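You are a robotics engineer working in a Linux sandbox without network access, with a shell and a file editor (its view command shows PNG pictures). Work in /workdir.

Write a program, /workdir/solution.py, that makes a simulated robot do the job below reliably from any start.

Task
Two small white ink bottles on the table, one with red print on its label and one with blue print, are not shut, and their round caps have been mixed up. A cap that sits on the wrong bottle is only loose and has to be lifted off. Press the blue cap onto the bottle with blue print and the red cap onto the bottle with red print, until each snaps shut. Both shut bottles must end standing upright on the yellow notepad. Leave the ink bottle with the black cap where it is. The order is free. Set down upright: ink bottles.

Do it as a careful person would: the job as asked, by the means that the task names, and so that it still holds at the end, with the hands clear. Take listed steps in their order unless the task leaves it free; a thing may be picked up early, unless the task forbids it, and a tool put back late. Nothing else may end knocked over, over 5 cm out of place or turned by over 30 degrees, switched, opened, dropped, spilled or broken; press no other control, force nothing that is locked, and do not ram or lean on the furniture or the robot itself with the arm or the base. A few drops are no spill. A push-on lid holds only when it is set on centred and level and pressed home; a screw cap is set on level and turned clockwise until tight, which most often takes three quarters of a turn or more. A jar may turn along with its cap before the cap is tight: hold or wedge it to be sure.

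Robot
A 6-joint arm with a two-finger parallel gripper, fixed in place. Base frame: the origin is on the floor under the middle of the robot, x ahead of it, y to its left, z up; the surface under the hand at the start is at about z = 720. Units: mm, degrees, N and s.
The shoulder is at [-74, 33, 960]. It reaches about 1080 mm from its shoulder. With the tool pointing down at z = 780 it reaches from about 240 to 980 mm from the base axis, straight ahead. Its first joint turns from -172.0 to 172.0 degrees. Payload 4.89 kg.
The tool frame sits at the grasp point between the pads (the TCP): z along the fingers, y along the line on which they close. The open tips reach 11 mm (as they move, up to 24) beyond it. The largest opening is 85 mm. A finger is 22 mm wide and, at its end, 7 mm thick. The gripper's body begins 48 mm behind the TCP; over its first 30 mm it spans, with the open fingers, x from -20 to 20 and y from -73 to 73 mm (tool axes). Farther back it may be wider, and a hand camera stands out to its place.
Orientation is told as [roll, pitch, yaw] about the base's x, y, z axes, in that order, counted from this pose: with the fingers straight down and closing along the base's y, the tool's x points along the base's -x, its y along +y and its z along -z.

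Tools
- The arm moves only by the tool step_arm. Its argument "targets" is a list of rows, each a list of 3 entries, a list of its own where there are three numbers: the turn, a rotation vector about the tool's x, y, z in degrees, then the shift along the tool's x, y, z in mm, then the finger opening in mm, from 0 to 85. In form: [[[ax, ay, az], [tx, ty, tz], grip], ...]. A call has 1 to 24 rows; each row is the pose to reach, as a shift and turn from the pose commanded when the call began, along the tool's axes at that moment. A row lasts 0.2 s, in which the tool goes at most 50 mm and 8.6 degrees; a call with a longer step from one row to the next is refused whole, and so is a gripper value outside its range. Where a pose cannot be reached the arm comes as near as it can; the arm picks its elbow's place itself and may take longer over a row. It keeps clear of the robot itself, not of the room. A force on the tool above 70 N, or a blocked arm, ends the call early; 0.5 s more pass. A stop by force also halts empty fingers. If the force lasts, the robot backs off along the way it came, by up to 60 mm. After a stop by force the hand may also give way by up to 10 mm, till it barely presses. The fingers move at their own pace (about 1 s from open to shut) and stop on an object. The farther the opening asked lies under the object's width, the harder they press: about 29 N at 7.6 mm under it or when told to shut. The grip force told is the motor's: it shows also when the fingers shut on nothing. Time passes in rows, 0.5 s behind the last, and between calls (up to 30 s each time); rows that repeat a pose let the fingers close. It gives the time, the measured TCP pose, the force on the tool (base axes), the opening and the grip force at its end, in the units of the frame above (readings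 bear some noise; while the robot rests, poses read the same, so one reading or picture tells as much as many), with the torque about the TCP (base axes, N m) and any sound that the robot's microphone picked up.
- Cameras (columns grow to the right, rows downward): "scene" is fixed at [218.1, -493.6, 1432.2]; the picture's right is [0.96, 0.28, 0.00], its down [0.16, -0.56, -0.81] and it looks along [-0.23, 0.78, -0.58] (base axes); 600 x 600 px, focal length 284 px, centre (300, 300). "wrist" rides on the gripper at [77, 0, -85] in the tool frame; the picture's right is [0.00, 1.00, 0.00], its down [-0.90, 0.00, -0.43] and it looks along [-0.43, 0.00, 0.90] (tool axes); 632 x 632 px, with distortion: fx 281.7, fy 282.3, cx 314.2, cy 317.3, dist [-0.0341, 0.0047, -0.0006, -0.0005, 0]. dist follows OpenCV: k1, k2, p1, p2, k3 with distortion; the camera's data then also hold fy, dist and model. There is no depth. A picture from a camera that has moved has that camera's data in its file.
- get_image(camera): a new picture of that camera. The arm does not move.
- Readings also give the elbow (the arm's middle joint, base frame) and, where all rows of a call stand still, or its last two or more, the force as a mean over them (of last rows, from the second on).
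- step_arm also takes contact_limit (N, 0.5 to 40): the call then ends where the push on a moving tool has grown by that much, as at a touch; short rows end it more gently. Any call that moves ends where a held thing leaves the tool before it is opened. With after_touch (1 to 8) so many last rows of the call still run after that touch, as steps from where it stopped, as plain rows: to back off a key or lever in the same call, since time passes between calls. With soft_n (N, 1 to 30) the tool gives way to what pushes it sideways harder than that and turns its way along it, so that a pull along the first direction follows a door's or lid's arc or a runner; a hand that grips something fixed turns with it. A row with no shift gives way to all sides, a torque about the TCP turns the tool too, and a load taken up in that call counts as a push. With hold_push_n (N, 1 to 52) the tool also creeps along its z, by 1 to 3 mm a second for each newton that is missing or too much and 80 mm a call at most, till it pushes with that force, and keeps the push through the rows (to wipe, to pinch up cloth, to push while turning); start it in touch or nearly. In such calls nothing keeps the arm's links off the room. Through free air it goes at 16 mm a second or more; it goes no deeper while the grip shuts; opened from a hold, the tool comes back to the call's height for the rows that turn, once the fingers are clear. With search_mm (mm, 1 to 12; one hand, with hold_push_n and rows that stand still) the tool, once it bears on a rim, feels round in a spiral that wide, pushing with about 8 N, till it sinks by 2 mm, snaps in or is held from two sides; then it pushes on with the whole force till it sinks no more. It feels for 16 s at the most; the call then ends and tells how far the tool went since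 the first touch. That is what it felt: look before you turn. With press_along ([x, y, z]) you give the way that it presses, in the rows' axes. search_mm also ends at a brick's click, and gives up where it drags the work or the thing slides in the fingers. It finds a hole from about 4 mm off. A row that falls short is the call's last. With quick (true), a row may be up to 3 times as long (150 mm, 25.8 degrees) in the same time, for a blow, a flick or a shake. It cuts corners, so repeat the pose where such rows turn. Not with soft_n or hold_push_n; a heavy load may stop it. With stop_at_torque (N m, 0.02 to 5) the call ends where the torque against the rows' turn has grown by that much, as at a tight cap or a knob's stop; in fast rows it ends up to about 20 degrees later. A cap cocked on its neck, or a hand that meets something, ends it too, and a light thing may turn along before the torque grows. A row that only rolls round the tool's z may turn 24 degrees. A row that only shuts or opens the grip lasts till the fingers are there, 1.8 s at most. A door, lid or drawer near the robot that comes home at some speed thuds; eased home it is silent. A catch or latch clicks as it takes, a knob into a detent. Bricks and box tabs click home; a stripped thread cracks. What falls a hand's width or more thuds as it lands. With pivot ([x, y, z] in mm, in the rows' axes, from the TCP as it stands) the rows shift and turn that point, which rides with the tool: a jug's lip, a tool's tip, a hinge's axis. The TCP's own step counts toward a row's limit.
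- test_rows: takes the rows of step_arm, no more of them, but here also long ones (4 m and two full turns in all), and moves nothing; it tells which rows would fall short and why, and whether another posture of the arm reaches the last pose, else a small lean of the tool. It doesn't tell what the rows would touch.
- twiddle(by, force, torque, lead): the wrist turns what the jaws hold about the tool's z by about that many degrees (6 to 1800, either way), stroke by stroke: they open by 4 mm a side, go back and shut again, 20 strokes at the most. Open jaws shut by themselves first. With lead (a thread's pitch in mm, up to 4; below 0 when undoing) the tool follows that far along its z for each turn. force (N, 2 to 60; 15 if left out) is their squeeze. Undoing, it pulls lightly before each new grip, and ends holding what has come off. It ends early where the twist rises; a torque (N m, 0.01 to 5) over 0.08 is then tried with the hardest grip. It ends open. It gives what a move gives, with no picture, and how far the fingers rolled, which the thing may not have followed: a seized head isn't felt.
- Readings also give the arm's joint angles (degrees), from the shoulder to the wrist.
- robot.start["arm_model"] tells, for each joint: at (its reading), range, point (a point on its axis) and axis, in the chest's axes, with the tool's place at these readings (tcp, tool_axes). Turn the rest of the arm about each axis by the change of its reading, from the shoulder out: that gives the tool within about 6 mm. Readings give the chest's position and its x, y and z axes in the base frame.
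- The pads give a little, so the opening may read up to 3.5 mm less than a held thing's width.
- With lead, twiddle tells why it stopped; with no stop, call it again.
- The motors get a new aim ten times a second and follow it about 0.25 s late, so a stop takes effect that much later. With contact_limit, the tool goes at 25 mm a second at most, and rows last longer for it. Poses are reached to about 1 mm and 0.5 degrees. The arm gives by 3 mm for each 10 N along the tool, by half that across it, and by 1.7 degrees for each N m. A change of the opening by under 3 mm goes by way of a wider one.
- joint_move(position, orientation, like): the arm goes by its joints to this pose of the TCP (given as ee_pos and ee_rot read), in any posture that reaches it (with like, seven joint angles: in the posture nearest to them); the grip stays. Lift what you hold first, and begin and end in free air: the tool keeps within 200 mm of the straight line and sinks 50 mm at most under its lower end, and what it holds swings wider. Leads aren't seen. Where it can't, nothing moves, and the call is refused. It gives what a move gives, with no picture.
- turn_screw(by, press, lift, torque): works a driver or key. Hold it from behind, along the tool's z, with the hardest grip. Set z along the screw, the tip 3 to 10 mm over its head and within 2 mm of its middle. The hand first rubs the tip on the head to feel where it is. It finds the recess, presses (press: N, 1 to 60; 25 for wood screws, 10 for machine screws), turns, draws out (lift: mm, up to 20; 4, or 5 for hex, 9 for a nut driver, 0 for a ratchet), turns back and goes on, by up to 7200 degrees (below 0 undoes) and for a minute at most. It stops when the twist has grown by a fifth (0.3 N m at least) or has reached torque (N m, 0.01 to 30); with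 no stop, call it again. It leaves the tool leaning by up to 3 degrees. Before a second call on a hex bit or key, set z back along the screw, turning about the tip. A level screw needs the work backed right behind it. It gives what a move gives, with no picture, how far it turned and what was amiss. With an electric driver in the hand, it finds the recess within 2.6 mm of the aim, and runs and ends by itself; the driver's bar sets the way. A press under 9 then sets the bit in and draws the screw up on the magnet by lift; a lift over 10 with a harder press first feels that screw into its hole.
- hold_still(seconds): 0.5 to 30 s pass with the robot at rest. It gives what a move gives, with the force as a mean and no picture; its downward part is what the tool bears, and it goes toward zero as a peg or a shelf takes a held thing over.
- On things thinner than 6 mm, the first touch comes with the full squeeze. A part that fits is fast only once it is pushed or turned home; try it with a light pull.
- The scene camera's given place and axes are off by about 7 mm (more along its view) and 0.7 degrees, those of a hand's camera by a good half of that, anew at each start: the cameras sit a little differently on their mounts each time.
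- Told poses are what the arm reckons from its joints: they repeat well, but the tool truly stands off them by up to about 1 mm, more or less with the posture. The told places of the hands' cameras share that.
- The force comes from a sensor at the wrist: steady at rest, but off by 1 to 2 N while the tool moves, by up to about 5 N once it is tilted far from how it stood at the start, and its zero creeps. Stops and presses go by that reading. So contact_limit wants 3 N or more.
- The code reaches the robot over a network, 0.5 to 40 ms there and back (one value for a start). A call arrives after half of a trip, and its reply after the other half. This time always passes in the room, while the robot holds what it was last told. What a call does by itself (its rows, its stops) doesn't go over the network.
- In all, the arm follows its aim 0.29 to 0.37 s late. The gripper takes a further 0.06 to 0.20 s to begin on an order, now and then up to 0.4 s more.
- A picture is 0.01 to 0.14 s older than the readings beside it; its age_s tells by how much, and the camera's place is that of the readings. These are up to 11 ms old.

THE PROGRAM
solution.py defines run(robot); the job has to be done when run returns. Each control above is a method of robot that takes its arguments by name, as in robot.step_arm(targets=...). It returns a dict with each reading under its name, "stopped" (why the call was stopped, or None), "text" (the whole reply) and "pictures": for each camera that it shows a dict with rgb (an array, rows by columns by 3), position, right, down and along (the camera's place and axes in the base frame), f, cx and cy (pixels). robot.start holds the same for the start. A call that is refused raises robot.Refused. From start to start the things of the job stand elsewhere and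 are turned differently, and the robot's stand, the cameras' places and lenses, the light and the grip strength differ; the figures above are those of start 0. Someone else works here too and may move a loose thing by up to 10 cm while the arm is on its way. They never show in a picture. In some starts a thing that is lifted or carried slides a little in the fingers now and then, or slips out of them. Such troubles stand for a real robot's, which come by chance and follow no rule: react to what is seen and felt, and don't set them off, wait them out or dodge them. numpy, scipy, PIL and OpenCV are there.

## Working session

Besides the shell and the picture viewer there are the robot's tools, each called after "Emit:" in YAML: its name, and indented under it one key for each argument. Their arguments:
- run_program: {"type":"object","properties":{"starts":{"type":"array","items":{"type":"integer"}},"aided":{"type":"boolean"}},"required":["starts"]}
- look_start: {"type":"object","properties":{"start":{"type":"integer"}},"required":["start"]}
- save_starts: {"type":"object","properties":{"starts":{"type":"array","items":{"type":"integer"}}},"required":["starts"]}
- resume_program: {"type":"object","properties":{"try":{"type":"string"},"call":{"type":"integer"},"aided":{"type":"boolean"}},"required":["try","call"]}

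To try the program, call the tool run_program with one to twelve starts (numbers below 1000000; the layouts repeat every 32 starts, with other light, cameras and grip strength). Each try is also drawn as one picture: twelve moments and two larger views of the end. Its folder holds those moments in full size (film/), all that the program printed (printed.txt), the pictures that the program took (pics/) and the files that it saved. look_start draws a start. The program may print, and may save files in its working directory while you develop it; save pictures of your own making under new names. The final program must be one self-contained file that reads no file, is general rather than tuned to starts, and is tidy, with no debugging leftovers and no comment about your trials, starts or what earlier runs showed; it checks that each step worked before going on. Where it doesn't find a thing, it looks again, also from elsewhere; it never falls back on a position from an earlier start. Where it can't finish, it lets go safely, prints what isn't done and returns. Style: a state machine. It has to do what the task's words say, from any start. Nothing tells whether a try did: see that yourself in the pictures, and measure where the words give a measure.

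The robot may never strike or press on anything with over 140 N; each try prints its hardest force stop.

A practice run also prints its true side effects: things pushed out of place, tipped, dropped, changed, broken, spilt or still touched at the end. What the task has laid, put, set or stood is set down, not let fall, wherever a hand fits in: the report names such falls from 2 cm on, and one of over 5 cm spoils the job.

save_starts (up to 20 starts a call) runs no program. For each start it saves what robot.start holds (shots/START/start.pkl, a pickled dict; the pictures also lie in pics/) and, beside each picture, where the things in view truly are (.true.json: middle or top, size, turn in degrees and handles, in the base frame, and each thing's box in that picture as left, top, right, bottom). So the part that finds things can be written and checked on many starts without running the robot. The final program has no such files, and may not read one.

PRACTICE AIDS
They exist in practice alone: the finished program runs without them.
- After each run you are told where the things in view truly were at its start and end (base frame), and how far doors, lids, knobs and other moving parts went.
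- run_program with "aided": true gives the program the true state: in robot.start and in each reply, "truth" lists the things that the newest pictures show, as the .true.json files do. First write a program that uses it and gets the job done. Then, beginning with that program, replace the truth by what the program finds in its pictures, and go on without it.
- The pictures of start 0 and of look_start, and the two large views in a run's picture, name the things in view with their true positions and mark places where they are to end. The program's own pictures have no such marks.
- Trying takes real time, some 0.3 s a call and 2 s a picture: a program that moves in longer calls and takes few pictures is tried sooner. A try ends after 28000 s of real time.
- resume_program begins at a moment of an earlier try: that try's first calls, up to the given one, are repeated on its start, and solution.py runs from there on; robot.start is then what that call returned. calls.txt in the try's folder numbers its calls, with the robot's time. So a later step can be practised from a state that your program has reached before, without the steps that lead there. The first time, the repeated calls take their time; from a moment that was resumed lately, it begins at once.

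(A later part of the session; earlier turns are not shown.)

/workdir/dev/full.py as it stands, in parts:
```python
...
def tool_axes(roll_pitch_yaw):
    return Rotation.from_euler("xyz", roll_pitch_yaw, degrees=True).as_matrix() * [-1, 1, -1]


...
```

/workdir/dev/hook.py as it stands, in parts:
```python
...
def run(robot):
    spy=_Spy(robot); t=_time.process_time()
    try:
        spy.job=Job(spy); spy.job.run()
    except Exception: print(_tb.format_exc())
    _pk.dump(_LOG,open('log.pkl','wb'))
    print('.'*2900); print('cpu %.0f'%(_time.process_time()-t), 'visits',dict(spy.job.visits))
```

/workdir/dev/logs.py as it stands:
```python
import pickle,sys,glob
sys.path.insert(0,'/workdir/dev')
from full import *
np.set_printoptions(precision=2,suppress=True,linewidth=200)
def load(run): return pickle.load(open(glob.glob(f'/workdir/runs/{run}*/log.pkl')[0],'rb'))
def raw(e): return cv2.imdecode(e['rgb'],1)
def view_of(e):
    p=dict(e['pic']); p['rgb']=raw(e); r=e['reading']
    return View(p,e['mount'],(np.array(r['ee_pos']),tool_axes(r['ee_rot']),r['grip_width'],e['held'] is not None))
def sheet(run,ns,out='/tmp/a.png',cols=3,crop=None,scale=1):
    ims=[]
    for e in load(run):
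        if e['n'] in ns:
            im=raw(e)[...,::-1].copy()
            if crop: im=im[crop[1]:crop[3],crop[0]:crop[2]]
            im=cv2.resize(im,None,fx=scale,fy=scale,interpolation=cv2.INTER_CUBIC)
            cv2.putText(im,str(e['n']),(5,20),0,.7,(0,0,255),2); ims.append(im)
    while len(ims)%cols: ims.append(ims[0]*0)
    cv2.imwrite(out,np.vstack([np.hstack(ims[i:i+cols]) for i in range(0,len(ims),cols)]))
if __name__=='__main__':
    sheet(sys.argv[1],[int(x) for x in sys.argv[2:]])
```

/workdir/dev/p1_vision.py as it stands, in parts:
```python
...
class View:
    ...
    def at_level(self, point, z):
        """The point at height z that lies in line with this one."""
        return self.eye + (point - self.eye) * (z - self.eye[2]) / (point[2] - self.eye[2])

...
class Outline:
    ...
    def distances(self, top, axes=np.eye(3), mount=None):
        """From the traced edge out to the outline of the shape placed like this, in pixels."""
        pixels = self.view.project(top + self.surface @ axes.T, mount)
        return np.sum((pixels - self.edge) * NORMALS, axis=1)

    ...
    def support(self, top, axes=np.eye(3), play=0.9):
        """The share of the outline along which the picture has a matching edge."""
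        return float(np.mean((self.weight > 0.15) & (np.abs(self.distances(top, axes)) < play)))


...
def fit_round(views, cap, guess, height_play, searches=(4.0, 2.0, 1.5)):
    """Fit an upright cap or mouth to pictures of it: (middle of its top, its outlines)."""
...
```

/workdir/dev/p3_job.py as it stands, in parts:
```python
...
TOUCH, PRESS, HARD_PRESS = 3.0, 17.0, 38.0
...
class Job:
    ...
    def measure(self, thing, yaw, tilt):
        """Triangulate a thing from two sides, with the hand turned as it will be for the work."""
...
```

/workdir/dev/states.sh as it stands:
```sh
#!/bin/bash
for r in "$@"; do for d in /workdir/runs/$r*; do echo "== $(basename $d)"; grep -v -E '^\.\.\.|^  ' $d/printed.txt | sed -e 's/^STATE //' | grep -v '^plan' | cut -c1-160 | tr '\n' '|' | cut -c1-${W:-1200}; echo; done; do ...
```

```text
start 13: the program ran to its end; ended at 199 s after 146 calls; force stops 0; side effects: none; picture: runs/010_start13/film.png
truly, at the start (base frame, mm): ink refill pot middle [159.0, 612.0, 748.0], turned 116.0 degrees; ink refill pot middle [250.0, 567.0, 748.0], turned 0.0 degrees; test log pad middle [115.0, 810.0, 724.0], turned -20.0 degrees; refill pot cap middle [250.0, 567.0, 772.0], turned 0.0 degrees; ruler middle [-140.0, 638.0, 721.0], turned 2.0 degrees; refill pot cap middle [350.0, 720.0, 727.0], turned 0.0 degrees; refill pot cap middle [460.0, 577.0, 772.0], turned 0.0 degrees; ink refill pot middle [460.0, 577.0, 748.0], turned 0.0 degrees
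truly, at the end (base frame, mm): ink refill pot middle [109.0, 755.0, 756.0], turned 121.0 degrees; ink refill pot middle [118.0, 830.0, 756.0], turned 14.0 degrees; test log pad middle [115.0, 810.0, 724.0], turned -20.0 degrees; refill pot cap middle [109.0, 755.0, 780.0], turned 14.0 degrees; refill pot cap middle [118.0, 830.0, 780.0], turned 18.0 degrees; marker cap middle [135.0, 1046.0, 846.0], turned 46.0 degrees; marker cap middle [147.0, 1060.0, 848.0], turned 41.0 degrees; marker cap middle [130.0, 1065.0, 848.0], turned 21.0 degrees; marker middle [120.0, 1054.0, 794.0], turned 46.0 degrees; marker middle [133.0, 1064.0, 794.0], turned 41.0 degrees; marker middle [118.0, 1071.0, 795.0], turned 21.0 degrees; pen cup middle [121.0, 1069.0, 773.0], turned 0.0 degrees; paper strip middle [-126.0, 881.0, 724.0], its own corners [[-172.0, 732.0, 720.0], [-79.0, 733.0, 738.0], [-82.0, 1030.0, 733.0], [-176.0, 1029.0, 720.0]], 100% lying open; ruler middle [-140.0, 638.0, 721.0], turned 2.0 degrees
...................................................................................................................................................................................................................................................................................................................................................................................................................................................................................................................................................................................................................................................................................................................................................................................................................................................................................................................................................................................................................................................................................................................................................................................................................................................................................................................................................................................................................................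............................................................................................................................................................................................................................................................................................................................................................................................................................................................................................................................................................................................................................................................................................................................................................................................................................................................................................................................................................................................
cpu 14 visits {'survey': 2, 'calibrate': 1, 'plan': 8, 'take_cap': 3, 'recover': 1, 'set_cap': 2, 'press_cap': 2, 'take_bottle': 2, 'carry_bottle': 2, 'verify': 1}

start 14: the program ran to its end; ended at 208 s after 142 calls; force stops 0; side effects: none; picture: runs/010_start14/film.png
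truly, at the start (base frame, mm): ink refill pot middle [171.0, 552.0, 748.0], turned 43.0 degrees; ink refill pot middle [300.0, 505.0, 748.0], turned 0.0 degrees; test log pad middle [378.0, 853.0, 724.0], turned 31.0 degrees; refill pot cap middle [300.0, 505.0, 772.0], turned 0.0 degrees; ruler middle [-90.0, 588.0, 721.0], turned 2.0 degrees; refill pot cap middle [510.0, 515.0, 772.0], turned 0.0 degrees; refill pot cap middle [400.0, 670.0, 727.0], turned 0.0 degrees
truly, at the end (base frame, mm): ink refill pot middle [375.0, 794.0, 756.0], turned 47.0 degrees; ink refill pot middle [343.0, 863.0, 756.0], turned 7.0 degrees; test log pad middle [378.0, 853.0, 724.0], turned 31.0 degrees; refill pot cap middle [343.0, 863.0, 780.0], turned 9.0 degrees; refill pot cap middle [375.0, 794.0, 780.0], turned 17.0 degrees; marker cap middle [197.0, 1010.0, 848.0], turned 41.0 degrees; marker cap middle [185.0, 996.0, 846.0], turned 46.0 degrees; marker cap middle [195.0, 1026.0, 848.0], turned -71.0 degrees; marker cap middle [180.0, 1015.0, 848.0], turned 21.0 degrees; marker middle [183.0, 1014.0, 794.0], turned 41.0 degrees; marker middle [170.0, 1004.0, 794.0], turned 46.0 degrees; marker middle [182.0, 1032.0, 795.0], turned -71.0 degrees; pen cup middle [171.0, 1019.0, 773.0], turned 0.0 degrees; refill pot cap middle [510.0, 515.0, 772.0], turned 0.0 degrees; ink refill pot middle [510.0, 515.0, 748.0], turned 0.0 degrees
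...............................................................................................................................................................................................................................................................................................................................................................................................................................................................................................................................................................................................................................................................................................................................................................................................................................................................................................................................................................................................................................................................................................................................................................................................................................................................................................................................................................................................................................................................................................................................................................................................................................................................................................................................................................................................................................................................................................................................................................................................................................................................................................................................................................................................................................................................................................................................................................................................................................
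cpu 14 visits {'survey': 2, 'calibrate': 1, 'plan': 8, 'take_cap': 2, 'set_cap': 2, 'press_cap': 2, 'take_bottle': 3, 'carry_bottle': 3, 'recover': 1, 'verify': 1}

start 15: the program ran to its end; ended at 317 s after 219 calls; force stops 0; side effects: none; picture: runs/010_start15/film.png
truly, at the start (base frame, mm): ink refill pot middle [607.0, 663.0, 748.0], turned 18.0 degrees; ink refill pot middle [668.0, 314.0, 748.0], turned -45.0 degrees; test log pad middle [845.0, 408.0, 724.0], turned -68.0 degrees; ruler middle [352.0, 550.0, 721.0], turned -43.0 degrees; marker cap middle [149.0, 740.0, 732.0], turned -137.0 degrees
truly, at the end (base frame, mm): ink refill pot middle [608.0, 663.0, 748.0], turned 18.0 degrees; ink refill pot middle [668.0, 314.0, 748.0], turned -45.0 degrees; test log pad middle [845.0, 408.0, 724.0], turned -68.0 degrees; refill pot cap middle [608.0, 663.0, 772.0], turned -22.0 degrees; paper strip middle [534.0, 712.0, 724.0], its own corners [[396.0, 639.0, 720.0], [463.0, 574.0, 738.0], [671.0, 786.0, 733.0], [603.0, 852.0, 720.0]], 100% lying open; marker cap middle [835.0, 644.0, 846.0], turned 1.0 degrees; marker cap middle [845.0, 662.0, 848.0], turned -24.0 degrees; marker middle [830.0, 660.0, 794.0], turned 1.0 degrees; marker cap middle [853.0, 646.0, 848.0], turned -4.0 degrees; marker middle [841.0, 675.0, 795.0], turned -24.0 degrees; pen cup middle [841.0, 670.0, 773.0], turned -45.0 degrees; ruler middle [352.0, 550.0, 721.0], turned -43.0 degrees; edge clip middle [621.0, 915.0, 711.0], turned -45.0 degrees; refill pot cap middle [668.0, 314.0, 772.0], turned -79.0 degrees
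...........................................................................................................................................................................................................................................................................................................................................................................................................................................................................................................................................................................................................................................................................................................................................................................................................................................................................................................................................................................................................................................................................................................................................................................................................................................................................................................................................................................................................................................................................................................................................................................................................................................................................................................................................................................................................................................................................................................................................................................................................................................................................................................................................................................................................................................................................................................................................................................................................................................................
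cpu 47 visits {'survey': 15, 'calibrate': 1, 'plan': 19, 'take_cap': 2, 'set_cap': 2, 'press_cap': 2, 'take_bottle': 15, 'recover': 15}
```

```bash
cd /workdir; sed -i "s/print('.'\*2900)/print(' '*3000)/" dev/hook.py; W=620 dev/states.sh 010_start3 010_start4 010_start8 010_start13 010_start14 010_start15 | sed 's/survey None|calibrate None|//; s/take_cap blue|set_cap blue|press_cap blue|take_cap red|set_cap red|press_cap red|/CAPS|/'
cat > dev/ctx.sh <<'E'
#!/bin/bash
# ctx.sh run before after [max]: lines round each trouble
f=$(ls -d /workdir/runs/$1)/printed.txt
sed -e "s/\['mean force: \([^']*\)'\]/m\1/" -e 's/the force on the tool changed by as much as was aske\?/TOUCH/' $f | grep -E -m ${4:-1} -B $2 -A $3 '^[a-z_]*: ' | cut -c1-210
E
chmod +x dev/ctx.sh; for s in 3 8 13 14; do echo "=== $s"; dev/ctx.sh 010_start$s 9 6; done
```

```text
== 010_start3
take_cap blue|set_cap blue|set_cap: a thing has moved|recover blue|survey blue|set_cap blue|press_cap blue|take_cap red|set_cap red|press_cap red|take_bottle blue|carry_bottle blue|take_bottle red|carry_bottle red|verify red|Both bottles are shut and stand on the notepad.|cpu 13 visits {'survey': 2, 'calibrate': 1, 'plan': 8, 'take_cap': 2, 'set_cap': 3, 'recover': 1, 'press_cap': 2, 'take_bottle': 2, 'carry_bottle': 2, 'verify':|

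== 010_start4
CAPS|take_bottle blue|carry_bottle blue|take_bottle red|carry_bottle red|carry_bottle: the cap isn't seen between the fingers|recover red|survey red|survey: not all things were found|recover red|survey red|survey: not all things were found|recover red|survey red|survey: not all things were found|recover red|survey red|survey: not all things were found|recover red|survey red|survey: not all things were found|recover red|survey red|survey: not all things were found|recover red|survey red|survey: not all things wer

== 010_start8
CAPS|take_bottle blue|carry_bottle blue|take_bottle red|take_bottle: a move was stopped (stopped in row 9: the held thing left the tool; the commanded pose is now the measured one)|recover red|survey red|take_bottle red|carry_bottle red|verify red|Both bottles are shut and stand on the notepad.|cpu 15 visits {'survey': 2, 'calibrate': 1, 'plan': 8, 'take_cap': 2, 'set_cap': 2, 'press_cap': 2, 'take_bottle': 3, 'carry_bottle': 2, 'recover': 1, 'verify':|

== 010_start13
take_cap blue|take_cap: a thing has moved|recover blue|survey blue|CAPS|take_bottle blue|carry_bottle blue|take_bottle red|carry_bottle red|verify red|Both bottles are shut and stand on the notepad.|cpu 14 visits {'survey': 2, 'calibrate': 1, 'plan': 8, 'take_cap': 3, 'recover': 1, 'set_cap': 2, 'press_cap': 2, 'take_bottle': 2, 'carry_bottle': 2, 'verify':|

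== 010_start14
CAPS|take_bottle blue|carry_bottle blue|carry_bottle: a move was stopped (stopped in row 9: the held thing left the tool; the commanded pose is now the measured one)|recover blue|survey blue|take_bottle blue|carry_bottle blue|take_bottle red|carry_bottle red|verify red|Both bottles are shut and stand on the notepad.|cpu 14 visits {'survey': 2, 'calibrate': 1, 'plan': 8, 'take_cap': 2, 'set_cap': 2, 'press_cap': 2, 'take_bottle': 3, 'carry_bottle': 3, 'recover': 1, 'verify':|

== 010_start15
CAPS|take_bottle blue|take_bottle: found no place to look from|recover blue|survey blue|take_bottle blue|take_bottle: found no place to look from|recover blue|survey blue|take_bottle blue|take_bottle: found no place to look from|recover blue|survey blue|take_bottle blue|take_bottle: found no place to look from|recover blue|survey blue|take_bottle blue|take_bottle: found no place to look from|recover blue|survey blue|take_bottle blue|take_bottle: found no place to look from|recover blue|survey blue|take_bottle bl

=== 3
     grasped [ 0.3  -0.19 11.44]
  #33 44.8 p[200.4, 551.8, 805.1] r[0.0, 0.1, 75.7] f[0.0, 0.3, -0.9] g31.2/45 m[-0.09, 0.24, -0.64] TRUE cap in hand [ 1.09  1.16 18.1 ] tilt 0
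STATE plan blue
STATE set_cap blue
  #34 46.3 p[200.1, 551.8, 822.6] r[0.0, 0.1, 75.7] f[0.2, 0.1, -0.7] g31.2/45 m[-0.04, 0.21, -0.68] TRUE cap in hand [ 1.01  0.87 18.6 ] tilt 0
  #35 48.2 p[148.5, 630.0, 822.6] r[-0.1, 0.2, 86.4] f[0.5, 0.2, -0.4] g31.2/45 m[0.23, 0.55, -0.28] TRUE cap in hand [ 0.97  0.47 17.6 ] tilt 0
  #36 picture
  #37 50.2 p[49.0, 636.1, 822.8] r[-0.1, 0.2, 86.4] f[0.2, 0.2, -0.3] g31.2/45 m[-0.08, 0.19, -0.41] TRUE cap in hand [ 1.1   0.96 17.8 ] tilt 0
  #38 picture
set_cap: a thing has moved
STATE recover blue
  #39 51.4 p[49.2, 636.1, 822.9] r[-0.1, 0.2, 86.4] f[0.3, 0.3, -0.4] g31.2/45 m[0.28, 0.17, -0.33] TRUE cap in hand [ 1.11  1.16 17.9 ] tilt 0
STATE survey blue
  #40 54.7 p[198.5, 552.9, 1020.2] r[-0.2, 0.0, 76.0] f[0.0, 0.0, -0.8] g31.2/45 m[0.27, -0.26, -0.3] TRUE cap in hand [ 0.99  0.33 19.2 ] tilt 0
  #41 picture
     saw [(None, 'B', None, [20.2, 547.4, 776.0]), (None, 'B', None, [200.4, 551.6, 776.0]), ('black', 'B', None, [410.1, 560.9, 778.5])]
=== 8
  #99 141.7 p[267.0, 729.7, 823.3] r[0.1, 0.1, 70.4] f[0.9, -0.8, -0.2] g52.4/0 m[0.35, -0.37, -0.16]
  #100 picture
     measured red [300.18 673.06 778.59]
  #101 143.2 p[300.2, 673.4, 819.5] r[0.1, 0.1, 70.4] f[0.7, -0.3, 0.2] g52.4/0 m[0.65, -0.93, -0.09]
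  #102 145.5 p[300.6, 672.7, 789.2] r[0.1, 0.1, 70.4] f[0.5, -1.7, 0.0] g52.4/0 
  #103 picture
  #104 147.3 p[300.6, 672.7, 789.2] r[0.1, 0.1, 70.4] f[0.2, -1.6, 0.5] g32.0/37 m[0.26, -1.65, 0.29]
     grasped [-0.22  0.5  10.62]
  #105 149.7 p[301.6, 672.9, 810.2] r[0.0, 0.1, 70.4] f[0.9, -1.4, 1.0] g0.0/30 ['mean force: [1.61, -1.45, 3.58]', 'stopped in row 9: the held thing left the tool; the commanded pose is '] TRUE cap in hand [ 1
take_bottle: a move was stopped (stopped in row 9: the held thing left the tool; the commanded pose is now the measured one)
STATE recover red
  #106 150.8 p[301.5, 672.9, 810.0] r[0.1, 0.1, 70.4] f[0.7, -1.2, -0.5] g0.0/30 m[0.69, -1.5, -0.08] TRUE cap in hand [ 0.82 -6.22 37.99] tilt 0
  #107 152.3 p[301.6, 673.0, 822.3] r[0.1, 0.1, 70.4] f[0.9, -0.8, -1.5] g0.0/30 m[0.91, -0.74, -1.08]
STATE survey red
  #108 154.6 p[253.4, 535.6, 1019.1] r[0.3, 0.0, 70.3] f[0.0, -0.9, -0.4] g84.8/0 m[0.35, -1.23, -0.3]
  #109 picture
=== 13
  #22 picture
     saw [('blue', 'B', 'red', [250.5, 567.6, 778.5]), ('red', '-', None, [351.9, 721.1, 733.4]), (None, 'B', 'blue', [159.8, 613.4, 776.0])]
  #23 32.0 p[241.5, 540.2, 904.8] r[0.1, -20.0, 71.6] f[1.4, 0.0, -0.7] g85.2/0 m[1.71, -0.56, -0.44]
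  #24 picture
     saw [('blue', 'B', 'red', [250.9, 567.5, 778.5]), ('red', '-', None, [352.0, 721.1, 733.4]), (None, 'B', 'blue', [160.0, 613.3, 776.0])]
  #25 33.9 p[312.6, 591.7, 824.3] r[0.0, -0.3, 71.2] f[0.2, -0.4, 0.1] g52.4/0 m[0.63, 0.02, -0.22]
  #26 picture
  #27 35.6 p[216.7, 623.0, 822.7] r[0.0, -0.3, 71.2] f[1.1, 0.0, 0.2] g52.4/0 m[0.53, 0.08, 0.25]
  #28 picture
take_cap: a thing has moved
STATE recover blue
STATE survey blue
  #29 37.7 p[235.0, 542.9, 1020.7] r[-0.2, 0.1, 72.1] f[0.2, 0.1, -0.6] g85.2/0 m[0.34, -0.52, 0.06]
  #30 picture
     saw [('blue', 'B', None, [251.0, 568.0, 778.5]), ('red', '-', None, [351.9, 721.2, 733.4]), (None, 'B', None, [160.1, 613.8, 776.0]), ('black', 'B', None, [461.5, 577.5, 778.5])]
  #31 40.2 p[287.2, 704.3, 1019.7] r[0.1, -11.9, 72.1] f[1.7, -0.5, -0.9] g85.2/0 m[1.94, 0.32, -0.38]
=== 14
  #83 123.4 p[171.5, 551.6, 789.6] r[-0.1, 0.0, 78.5] f[-0.7, 0.1, 0.9] g52.4/0 
  #84 picture
  #85 125.2 p[171.5, 551.6, 789.5] r[-0.1, 0.0, 78.5] f[-0.4, 0.1, 1.1] g32.1/31 m[-0.37, 0.2, 0.96]
     grasped [-0.17  0.45 10.63]
  #86 127.7 p[171.7, 552.2, 808.2] r[-0.1, -0.1, 78.5] f[0.0, 0.0, -0.2] g32.1/31 m[-0.12, -0.03, -0.19] TRUE cap in hand [ 0.17 -0.3  18.2 ] tilt 0
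  #87 picture
     held [-0.25  0.13 10.83] None
STATE carry_bottle blue
  #88 130.1 p[236.4, 622.8, 807.9] r[0.1, 0.2, 75.4] f[0.1, 0.4, 0.3] g0.0/22 ['stopped in row 9: the held thing left the tool; the commanded pose is '] TRUE cap in hand [47.78 21.97 36.11] tilt 0
carry_bottle: a move was stopped (stopped in row 9: the held thing left the tool; the commanded pose is now the measured one)
STATE recover blue
  #89 131.2 p[235.9, 622.6, 808.3] r[0.1, 0.2, 75.4] f[-0.5, 0.3, 0.6] g0.0/22 m[-0.44, 0.15, 0.48] TRUE cap in hand [47.46 21.54 36.5 ] tilt 0
  #90 132.7 p[235.8, 622.6, 823.0] r[0.1, 0.2, 75.4] f[-0.2, 0.3, 0.2] g0.0/22 m[-0.19, -0.02, 0.38]
STATE survey blue
  #91 135.0 p[303.6, 515.1, 1019.6] r[-0.2, 0.1, 64.8] f[-0.5, 0.3, 0.7] g84.8/0 m[-0.72, -0.42, 1.11]
  #92 picture
```

```bash
cd /workdir && dev/ctx.sh 010_start4 14 22; cat > /tmp/v.py <<'E'
import sys; sys.path.insert(0,'/workdir/dev')
from logs import *
L={e['n']:e for e in load('010_start13')}
vs=[view_of(L[n]) for n in (26,28)]
top,o=fit_round(vs,'blue',np.array([250.9, 567.5, 778.5]),20.0,(7.0, 3.0, 1.5, 1.5))
print(top,[x.support(top) for x in o],[[t['centre'] for t in L[n]['truth'] if t['name']=='refill pot cap'] for n in (24,26,28,30)]); 
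for x in o: print(x.distances(top).round(1)); print(x.weight.round(1))
sheet('010_start13',(24,26,28))
E
python3 /tmp/v.py
```

```text
     measured red [199.92 470.09 779.27]
  #106 157.8 p[199.8, 471.2, 819.8] r[0.3, 0.0, 73.2] f[-0.3, 0.5, 0.0] g52.4/0 m[0.43, 0.13, 0.19]
  #107 160.1 p[200.4, 469.6, 789.6] r[0.3, 0.0, 73.2] f[0.0, 0.7, 0.6] g52.4/0 
  #108 picture
  #109 161.9 p[200.4, 469.6, 789.6] r[0.3, 0.0, 73.2] f[0.2, 0.5, 0.3] g31.6/43 m[0.13, 0.46, 0.6]
     grasped [-0.33  0.55 10.33]
  #110 164.4 p[200.6, 469.7, 808.3] r[0.3, 0.0, 73.2] f[0.1, 0.4, -0.9] g31.6/43 m[-0.05, 0.44, -0.85] TRUE cap in hand [-0.11  0.57 17.3 ] tilt 0
  #111 picture
     held [-0.98 -0.23 10.95] None
STATE carry_bottle red
  #112 169.6 p[168.5, 761.7, 808.0] r[0.0, 0.0, 83.1] f[0.3, 0.0, -0.2] g31.6/43 m[0.19, 0.27, -0.24] TRUE cap in hand [-0.24  0.53 18.  ] tilt 0
  #113 171.3 p[159.5, 796.0, 808.7] r[0.0, 0.1, 84.5] f[0.1, 0.4, -0.1] g31.6/43 m[0.31, 0.23, -0.2] TRUE cap in hand [ 0.02  0.5  17.7 ] tilt 0
  #114 173.3 p[112.0, 837.1, 808.3] r[0.0, -0.2, 86.2] f[0.4, 0.3, -0.3] g31.6/43 m[0.4, 0.33, -0.4] TRUE cap in hand [ 0.16 -0.01 17.3 ] tilt 0
  #115 picture
carry_bottle: the cap isn't seen between the fingers
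STATE recover red
  #116 174.5 p[111.9, 837.1, 808.1] r[0.0, -0.1, 86.2] f[0.7, 0.3, -0.4] g31.6/43 m[0.49, 0.23, -0.41] TRUE cap in hand [ 0.12 -0.11 17.1 ] tilt 0
  #117 176.6 p[160.5, 795.8, 808.6] r[-0.1, 0.2, 84.8] f[0.1, 1.0, -0.2] g31.6/42 m[0.03, 0.56, -0.33] TRUE cap in hand [-0.22  0.55 17.6 ] tilt 0
  #118 178.3 p[168.3, 762.2, 808.1] r[-0.1, 0.1, 82.9] f[-0.1, 0.9, -0.4] g31.6/43 m[0.14, 0.65, -0.36] TRUE cap in hand [ 0.2  0.3 18.1] tilt 0
  #119 183.6 p[199.6, 469.8, 807.7] r[0.0, -0.1, 73.7] f[0.2, 1.0, -0.2] g31.6/44 m[0.26, 0.57, -0.44] TRUE cap in hand [ 0.01  0.63 17.7 ] tilt 0
  #120 187.2 p[199.8, 469.2, 789.8] r[0.0, -0.3, 73.7] f[0.2, 0.6, 0.7] g31.6/43 ['stopped in row 15: TOUCH'] TRUE cap in hand [ 0.51  0.71 17.8 ] tilt 0
  #121 188.7 p[199.7, 469.2, 789.8] r[0.0, -0.3, 73.7] f[0.1, 0.5, 0.7] g51.7/0 m[-0.03, 0.3, 0.49] TRUE cap in hand [ 0.2  -0.34 17.8 ] tilt 0
  #122 190.4 p[199.5, 468.8, 818.9] r[0.0, -0.3, 73.7] f[0.2, 0.4, -0.2] g51.7/0 m[0.25, 0.19, -0.32]
STATE survey red
  #123 192.5 p[203.6, 551.8, 1020.3] r[0.0, 0.0, 75.1] f[0.4, 0.3, -0.5] g85.2/0 m[-0.04, 0.21, 0.12]
  #124 picture
     saw [('red', 'B', None, [201.0, 469.6, 778.5]), ('black', 'B', None, [412.2, 480.4, 778.5])]
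  #125 195.2 p[245.5, 716.1, 1019.9] r[-0.1, -11.9, 75.5] f[0.0, 0.8, 0.8] g85.2/0 m[0.11, 1.86, 0.66]
  #126 picture
     saw [('blue', 'B', None, [101.8, 762.7, 786.5])]
  #127 198.3 p[192.9, 442.7, 874.3] r[0.3, -20.1, 73.4] f[-0.3, 1.8, 1.0] g85.2/0 m[-0.22, 1.34, 0.92]
  #128 picture
     saw [('red', 'B', 'red', [200.5, 469.8, 778.5])]
  #129 201.2 p[100.2, 733.5, 882.5] r[-0.3, -20.0, 87.0] f[-0.1, 1.2, 0.7] g85.2/0 m[-0.28, 2.07, 0.61]
  #130 picture
     saw [('blue', 'B', None, [101.6, 762.9, 786.5])]
  #131 204.0 p[123.0, 744.4, 883.2] r[-0.1, -20.1, 136.7] f[0.6, 0.8, -0.4] g85.2/0 m[0.46, 0.62, -0.3]
[250.42 567.07 778.21] [0.4, 0.7666666666666667] [[[250.0, 567.0, 772.0], [460.0, 577.0, 772.0], [350.0, 720.0, 727.0]], [[250.0, 567.0, 772.0], [460.0, 577.0, 772.0], [350.0, 720.0, 727.0]], [[250.0, 567.0, 772.0], [350.0, 720.0, 727.0], [460.0, 577.0, 772.0]], [[250.0, 567.0, 772.0], [460.0, 577.0, 772.0], [350.0, 720.0, 727.0]]]
[ 0.1 -0.1 -0.4 -0.5 -0.5 -0.7 -0.7 -0.9 -1.1 -1.  -1.  -1.1 -1.1 -1.1 -1.1 -1.2 -0.9 -1.1 -1.4 -1.2 -0.8 -0.6 -0.8 -0.7  1.5  0.2 -0.  -0.4  0.3  0.3  0.3  0.6  0.6  0.8  1.1  1.3  1.3  1.5  1.7
  1.6  1.7  1.9  1.8  1.8  1.7  1.6  1.9  1.4  0.9  1.3  1.4  1.6  1.4  1.2  1.2  1.1  1.   0.6  0.5  0.3]
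[1.  1.  1.  1.  1.  1.  1.  1.  1.  1.  1.  1.  1.  1.  1.  1.  1.  1.  1.  1.  1.  1.  1.  1.  0.8 0.6 0.6 0.5 0.3 0.5 0.7 0.7 0.9 1.  1.  1.  1.  1.  1.  1.  1.  0.  1.  0.  1.  1.  0.  1.  1.
 1.  1.  1.  1.  1.  1.  1.  1.  1.  1.  1. ]
[ 0.3  0.3  0.5  0.3  0.3  0.5  0.9  0.9  0.9  1.   1.   1.1  1.2  1.   0.8  1.   0.9  0.9  1.   1.   0.9  1.   0.8  0.7  0.5  0.4  0.5  0.4  0.3  0.2  0.1  0.1  0.  -0.1 -0.2 -0.2 -0.2 -0.2 -0.2
 -0.3 -0.4 -0.4 -0.4 -0.5 -0.9 -0.3 -0.3 -0.4 -0.4 -0.3 -0.3 -0.1 -0.2 -0.1 -0.1  0.   0.1  0.2  0.2  0.2]
[1.  1.  1.  1.  1.  0.9 0.8 1.  1.  1.  1.  1.  1.  1.  1.  1.  1.  1.  1.  1.  1.  1.  1.  1.  1.  1.  1.  1.  1.  1.  1.  1.  1.  1.  1.  1.  1.  1.  1.  1.  1.  1.  1.  1.  1.  1.  1.  1.  1.
 1.  1.  1.  1.  1.  1.  1.  1.  1.  1.  1. ]
```

View /tmp/a.png

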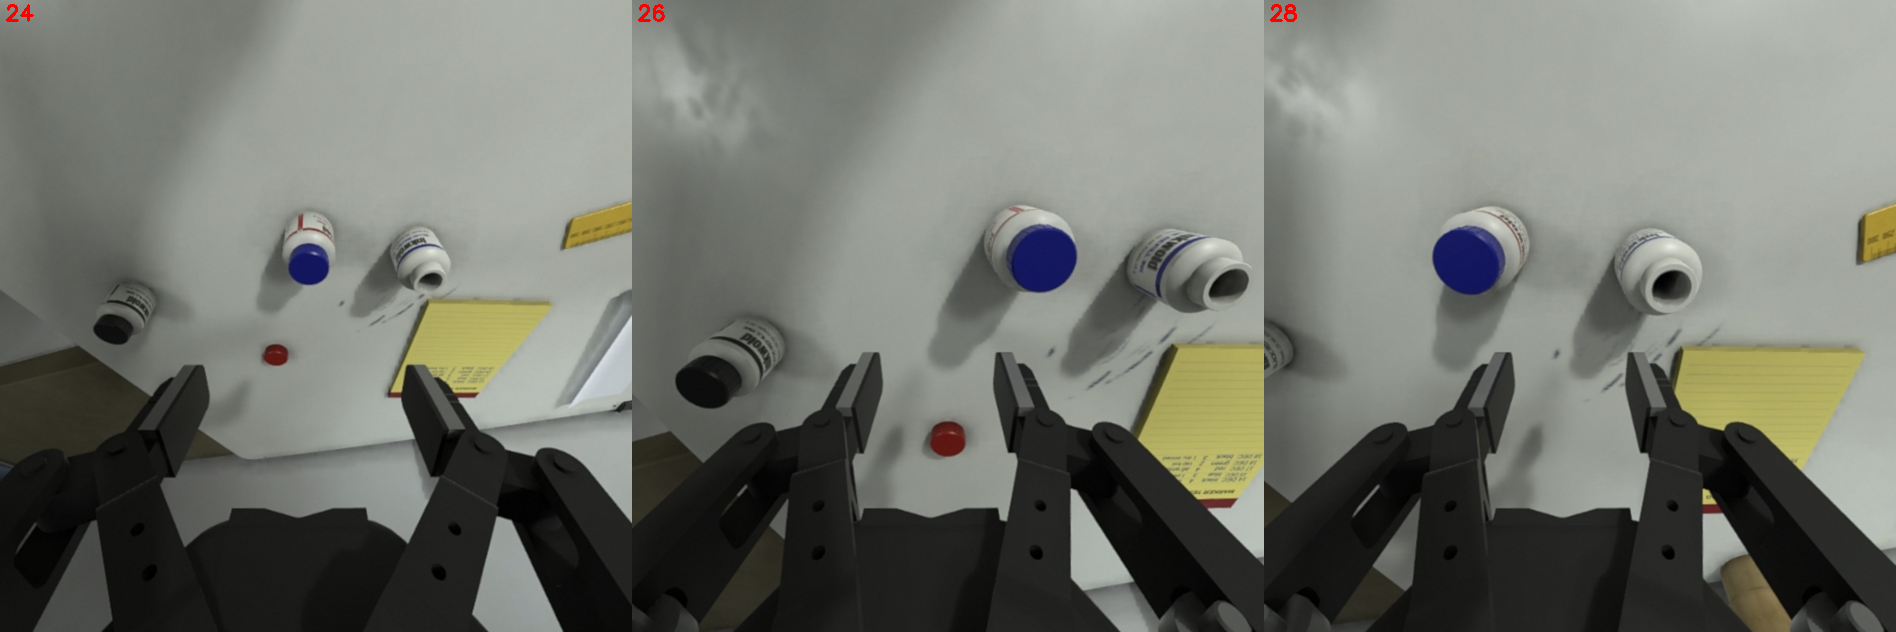

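```bash
cd /workdir && grep -H "mount" runs/0{08,09,10}*/printed.txt | cut -c1-120; cat > dev/t_cons.py <<'E'
from logs import *
import re
# per-view disagreement in every measure() call
for run in sys.argv[1:]:
    L={e['n']:e for e in load(run)}
    txt=open(glob.glob(f'/workdir/runs/{run}*/printed.txt')[0]).read().split('\n')
    pics=[];out=[]
    for l in txt:
        m=re.match(r'  #(\d+) picture',l)
        if m: pics.append(int(m[1]))
        m=re.match(r'     measured (\w+) \[(.*)\]',l)
        if m:
            cap=None if m[1]=='None' else m[1]; top=np.array(m[2].split(),float)
            vs=[view_of(L[n]) for n in pics[-2:]]
            ps=[v.at_level(fit_round([v],cap,top,20.)[0],top[2]) for v in vs]
            A=vs[0].hand[1]
            out.append('%s:%.2f'%(m[1][0],((ps[0]-ps[1])@A)[0]))
    print(run,' '.join(out),'ages',np.round([e['pic']['age_s'] for e in list(L.values())[:4]],2))
E
cd dev; python3 t_cons.py 008 009_start1 009_start2 009_start5 009_start9 010_start{3,4,6,7,8,10,11,12,13,14,15}
```

```text
runs/008_start0/printed.txt:     mount [ 1.66  1.3  -5.02  0.14  0.2   0.04]
runs/009_start1/printed.txt:     mount [ 0.24  0.75 -0.92 -0.1   0.11 -0.39]
runs/009_start2/printed.txt:     mount [-2.8  -1.45  0.94 -0.1  -0.31 -0.16]
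runs/009_start5/printed.txt:     mount [-0.98 -4.88 -6.78 -0.12  0.06  0.48]
runs/009_start9/printed.txt:     mount [-0.52  0.3  -3.16 -0.14  0.11 -0.13]
runs/010_start10/printed.txt:     mount [ 2.95  1.5  -2.95  0.15  0.12 -0.13]
runs/010_start11/printed.txt:     mount [ 3.99 -0.84 -0.79 -0.07 -0.01 -0.45]
runs/010_start12/printed.txt:     mount [-0.61  0.69  4.44  0.01  0.02  0.05]
runs/010_start13/printed.txt:     mount [ 3.54  1.19 -2.97  0.24  0.29  0.13]
runs/010_start14/printed.txt:     mount [ 0.61  2.8  -1.07 -0.09 -0.22  0.16]
runs/010_start15/printed.txt:     mount [ 1.88  2.92 -0.56 -0.11  0.44  0.42]
runs/010_start3/printed.txt:     mount [ 1.96  5.05 -4.64 -0.2   0.33  0.44]
runs/010_start4/printed.txt:     mount [ 0.13  0.25 -6.96  0.1  -0.3   0.14]
runs/010_start6/printed.txt:     mount [-1.6  -2.1  -2.81  0.11 -0.26 -0.31]
runs/010_start7/printed.txt:     mount [ 0.32 -2.44 -2.71 -0.08  0.14  0.1 ]
runs/010_start8/printed.txt:     mount [-2.15 -1.93 -2.42  0.2   0.28 -0.07]
008 b:0.03 N:-0.19 b:0.22 r:-0.05 N:-0.19 b:-0.06 ages [0.02 0.03 0.04 0.03]
009_start1 b:-0.01 N:0.33 r:-0.29 N:0.13 b:-0.19 r:-0.35 ages [0.03 0.02 0.02 0.04]
009_start2 b:0.19 N:0.43 r:0.30 N:0.32 b:0.06 r:0.18 ages [0.03 0.02 0.04 0.04]
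009_start5 b:0.00 N:-0.22 r:-0.07 N:0.01 b:-0.12 r:0.04 ages [0.04 0.02 0.03 0.05]
009_start9 b:-0.12 N:-0.32 r:-0.11 r:-0.26 N:-0.08 b:-0.10 r:-0.19 ages [0.08 0.09 0.09 0.1 ]
010_start3 b:0.03 N:0.31 r:0.05 N:0.31 b:0.21 r:0.09 ages [0.04 0.04 0.05 0.03]
010_start4 b:0.18 N:0.09 r:-0.04 N:0.29 b:-0.14 r:0.10 r:0.32 r:-0.24 ages [0.05 0.04 0.04 0.04]
010_start6 b:-0.11 N:0.09 r:0.08 N:-0.01 b:-0.09 r:0.01 ages [0.05 0.03 0.05 0.05]
010_start7 b:0.11 N:0.03 r:0.14 N:0.02 b:0.06 r:0.02 ages [0.03 0.05 0.05 0.03]
010_start8 b:0.17 N:0.17 r:-0.05 N:0.29 b:-0.03 r:0.27 r:0.02 ages [0.08 0.08 0.09 0.07]
010_start10 b:0.14 N:0.23 r:-0.03 N:-0.08 b:0.42 r:0.12 ages [0.05 0.02 0.03 0.03]
010_start11 b:-0.07 N:0.03 r:0.14 N:-0.10 b:0.01 r:-0.04 ages [0.02 0.04 0.02 0.02]
010_start12 b:-0.04 N:-0.20 r:0.06 N:-0.20 b:-0.09 r:0.13 ages [0.02 0.03 0.03 0.04]
010_start13 b:-0.51 N:-0.07 r:-0.43 N:0.09 b:-0.15 r:-0.47 ages [0.12 0.11 0.13 0.11]
010_start14 b:-0.09 N:-0.00 r:0.37 N:-0.04 b:-0.01 b:0.18 r:-0.12 ages [0.03 0.02 0.03 0.03]
010_start15 b:-0.12 N:-0.31 r:-0.23 N:-0.12 ages [0.02 0.02 0.04 0.04]
```

```bash
cd /workdir/dev && cat > /tmp/v.py <<'E'
import sys; sys.path.insert(0,'/workdir/dev')
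from logs import *
for run in ('010_start13','010_start8','010_start11'):
    L=load(run); P=[]
    for e in L:
        p=e['pic']; r=e['reading']; A=tool_axes(r['ee_rot'])
        P.append(A.T@(np.array(p['position'])-r['ee_pos']))
    P=np.array(P); d=P-np.median(P,0)
    print(run,d.std(0),[(e['n'],x.round(1).tolist()) for e,x in zip(L,d) if abs(x).max()>.3])
E
python3 /tmp/v.py; grep -B1 -A3 "#2[57] " ../runs/010_start13/printed.txt | cut -c1-150 | head -3; grep -E "#(4[0-9]) " ../runs/010_start13/printed.txt | cut -c1-150
```

```text
010_start13 [0.2  0.2  0.17] [(8, [0.3, 0.2, 0.2]), (10, [0.7, -0.4, -0.1]), (18, [0.3, 0.8, -0.0]), (34, [0.3, 0.2, 0.0]), (80, [0.1, 0.0, 0.3]), (82, [-0.4, 0.3, -0.4]), (84, [-0.1, 0.6, 0.0]), (105, [0.3, -0.0, -0.1]), (107, [0.0, -0.1, -0.5]), (115, [0.0, 0.1, -0.3]), (122, [0.4, 0.0, -0.1]), (131, [-0.3, 0.1, -0.1])]
010_start8 [0.29 0.24 0.17] [(10, [0.3, -1.0, 0.1]), (16, [0.3, 0.0, 0.1]), (18, [1.3, 0.3, -0.1]), (28, [-0.3, -0.1, -0.3]), (40, [0.1, 0.1, 0.3]), (47, [0.5, 0.2, 0.2]), (53, [-0.0, 0.4, -0.0]), (63, [-0.4, 0.2, -0.1]), (77, [0.3, -0.3, 0.3]), (89, [-0.2, -0.3, 0.2]), (98, [0.1, 0.4, 0.0]), (109, [0.0, -0.1, -0.4]), (111, [0.6, -0.2, 0.3]), (113, [0.6, 0.1, 0.4]), (115, [-0.1, -0.3, 0.1]), (117, [0.0, 0.4, 0.2]), (135, [0.2, 0.3, -0.0]), (137, [0.4, -0.2, 0.2]), (139, [0.1, -0.2, 0.3])]
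010_start11 [0.27 0.27 0.19] [(6, [0.2, 0.4, 0.2]), (10, [-0.2, -0.8, 0.1]), (18, [1.1, 0.2, -0.2]), (22, [0.1, -0.5, 0.3]), (24, [0.3, 0.2, 0.0]), (28, [-0.3, 0.1, -0.4]), (31, [-0.2, 0.1, -0.4]), (36, [-0.1, -0.3, -0.2]), (39, [-0.4, -0.4, -0.3]), (41, [-0.3, -0.4, -0.2]), (51, [0.1, 0.1, 0.3]), (53, [0.1, 0.3, 0.1]), (77, [-0.3, 0.0, 0.1]), (79, [-0.0, -0.6, 0.3]), (81, [-0.0, -0.5, -0.1]), (83, [-0.3, -0.4, -0.0]), (89, [-0.2, -0.6, 0.0]), (99, [0.5, 0.0, 0.5]), (112, [-0.4, -0.2, 0.1])]
     saw [('blue', 'B', 'red', [250.9, 567.5, 778.5]), ('red', '-', None, [352.0, 721.1, 733.4]), (None, 'B', 'blue', [160.0, 613.3, 776.0])]
  #25 33.9 p[312.6, 591.7, 824.3] r[0.0, -0.3, 71.2] f[0.2, -0.4, 0.1] g52.4/0 ['mean force: [0.63, 0.02, -0.22]']
  #26 picture
  #40 picture
  #41 50.4 p[217.4, 623.7, 823.4] r[0.1, -0.4, 71.4] f[1.1, -0.3, -0.6] g52.4/0 ['mean force: [0.78, -0.18, -0.38]']
  #42 picture
  #43 51.8 p[249.8, 567.9, 818.9] r[0.2, -0.4, 71.5] f[0.3, 1.0, -0.2] g52.4/0 ['mean force: [0.68, 0.06, -0.07]']
  #44 54.0 p[251.0, 567.2, 789.3] r[0.2, -0.3, 71.5] f[0.6, 0.6, -0.5] g52.4/0 
  #45 picture
  #46 55.7 p[251.0, 567.2, 789.3] r[0.2, -0.3, 71.5] f[0.5, 0.7, 0.3] g31.6/41 ['mean force: [0.55, 0.61, 0.02]']
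  #47 57.9 p[251.0, 567.6, 805.0] r[0.2, -0.3, 71.5] f[0.7, -0.4, -1.0] g31.6/40 ['mean force: [0.51, -0.31, -0.84]'] TRUE cap in hand [ 0.66 -0.25 18
  #48 59.3 p[250.9, 567.7, 822.3] r[0.2, -0.3, 71.5] f[0.3, -0.2, -0.2] g31.6/40 ['mean force: [0.43, -0.47, -0.22]'] TRUE cap in hand [ 0.73 -0.38 18
  #49 61.2 p[215.5, 647.8, 822.5] r[0.1, -0.4, 80.5] f[1.5, -0.3, -0.1] g31.6/40 ['mean force: [1.03, 0.11, -0.02]'] TRUE cap in hand [ 0.99  0.33 17.
```

```bash
cd /workdir/dev && python3 - <<'E'
from logs import *
sheet('010_start4',(111,115,130,132),cols=2,crop=(165,170,465,470),scale=2.5)
E
```

```text
(no output)
```

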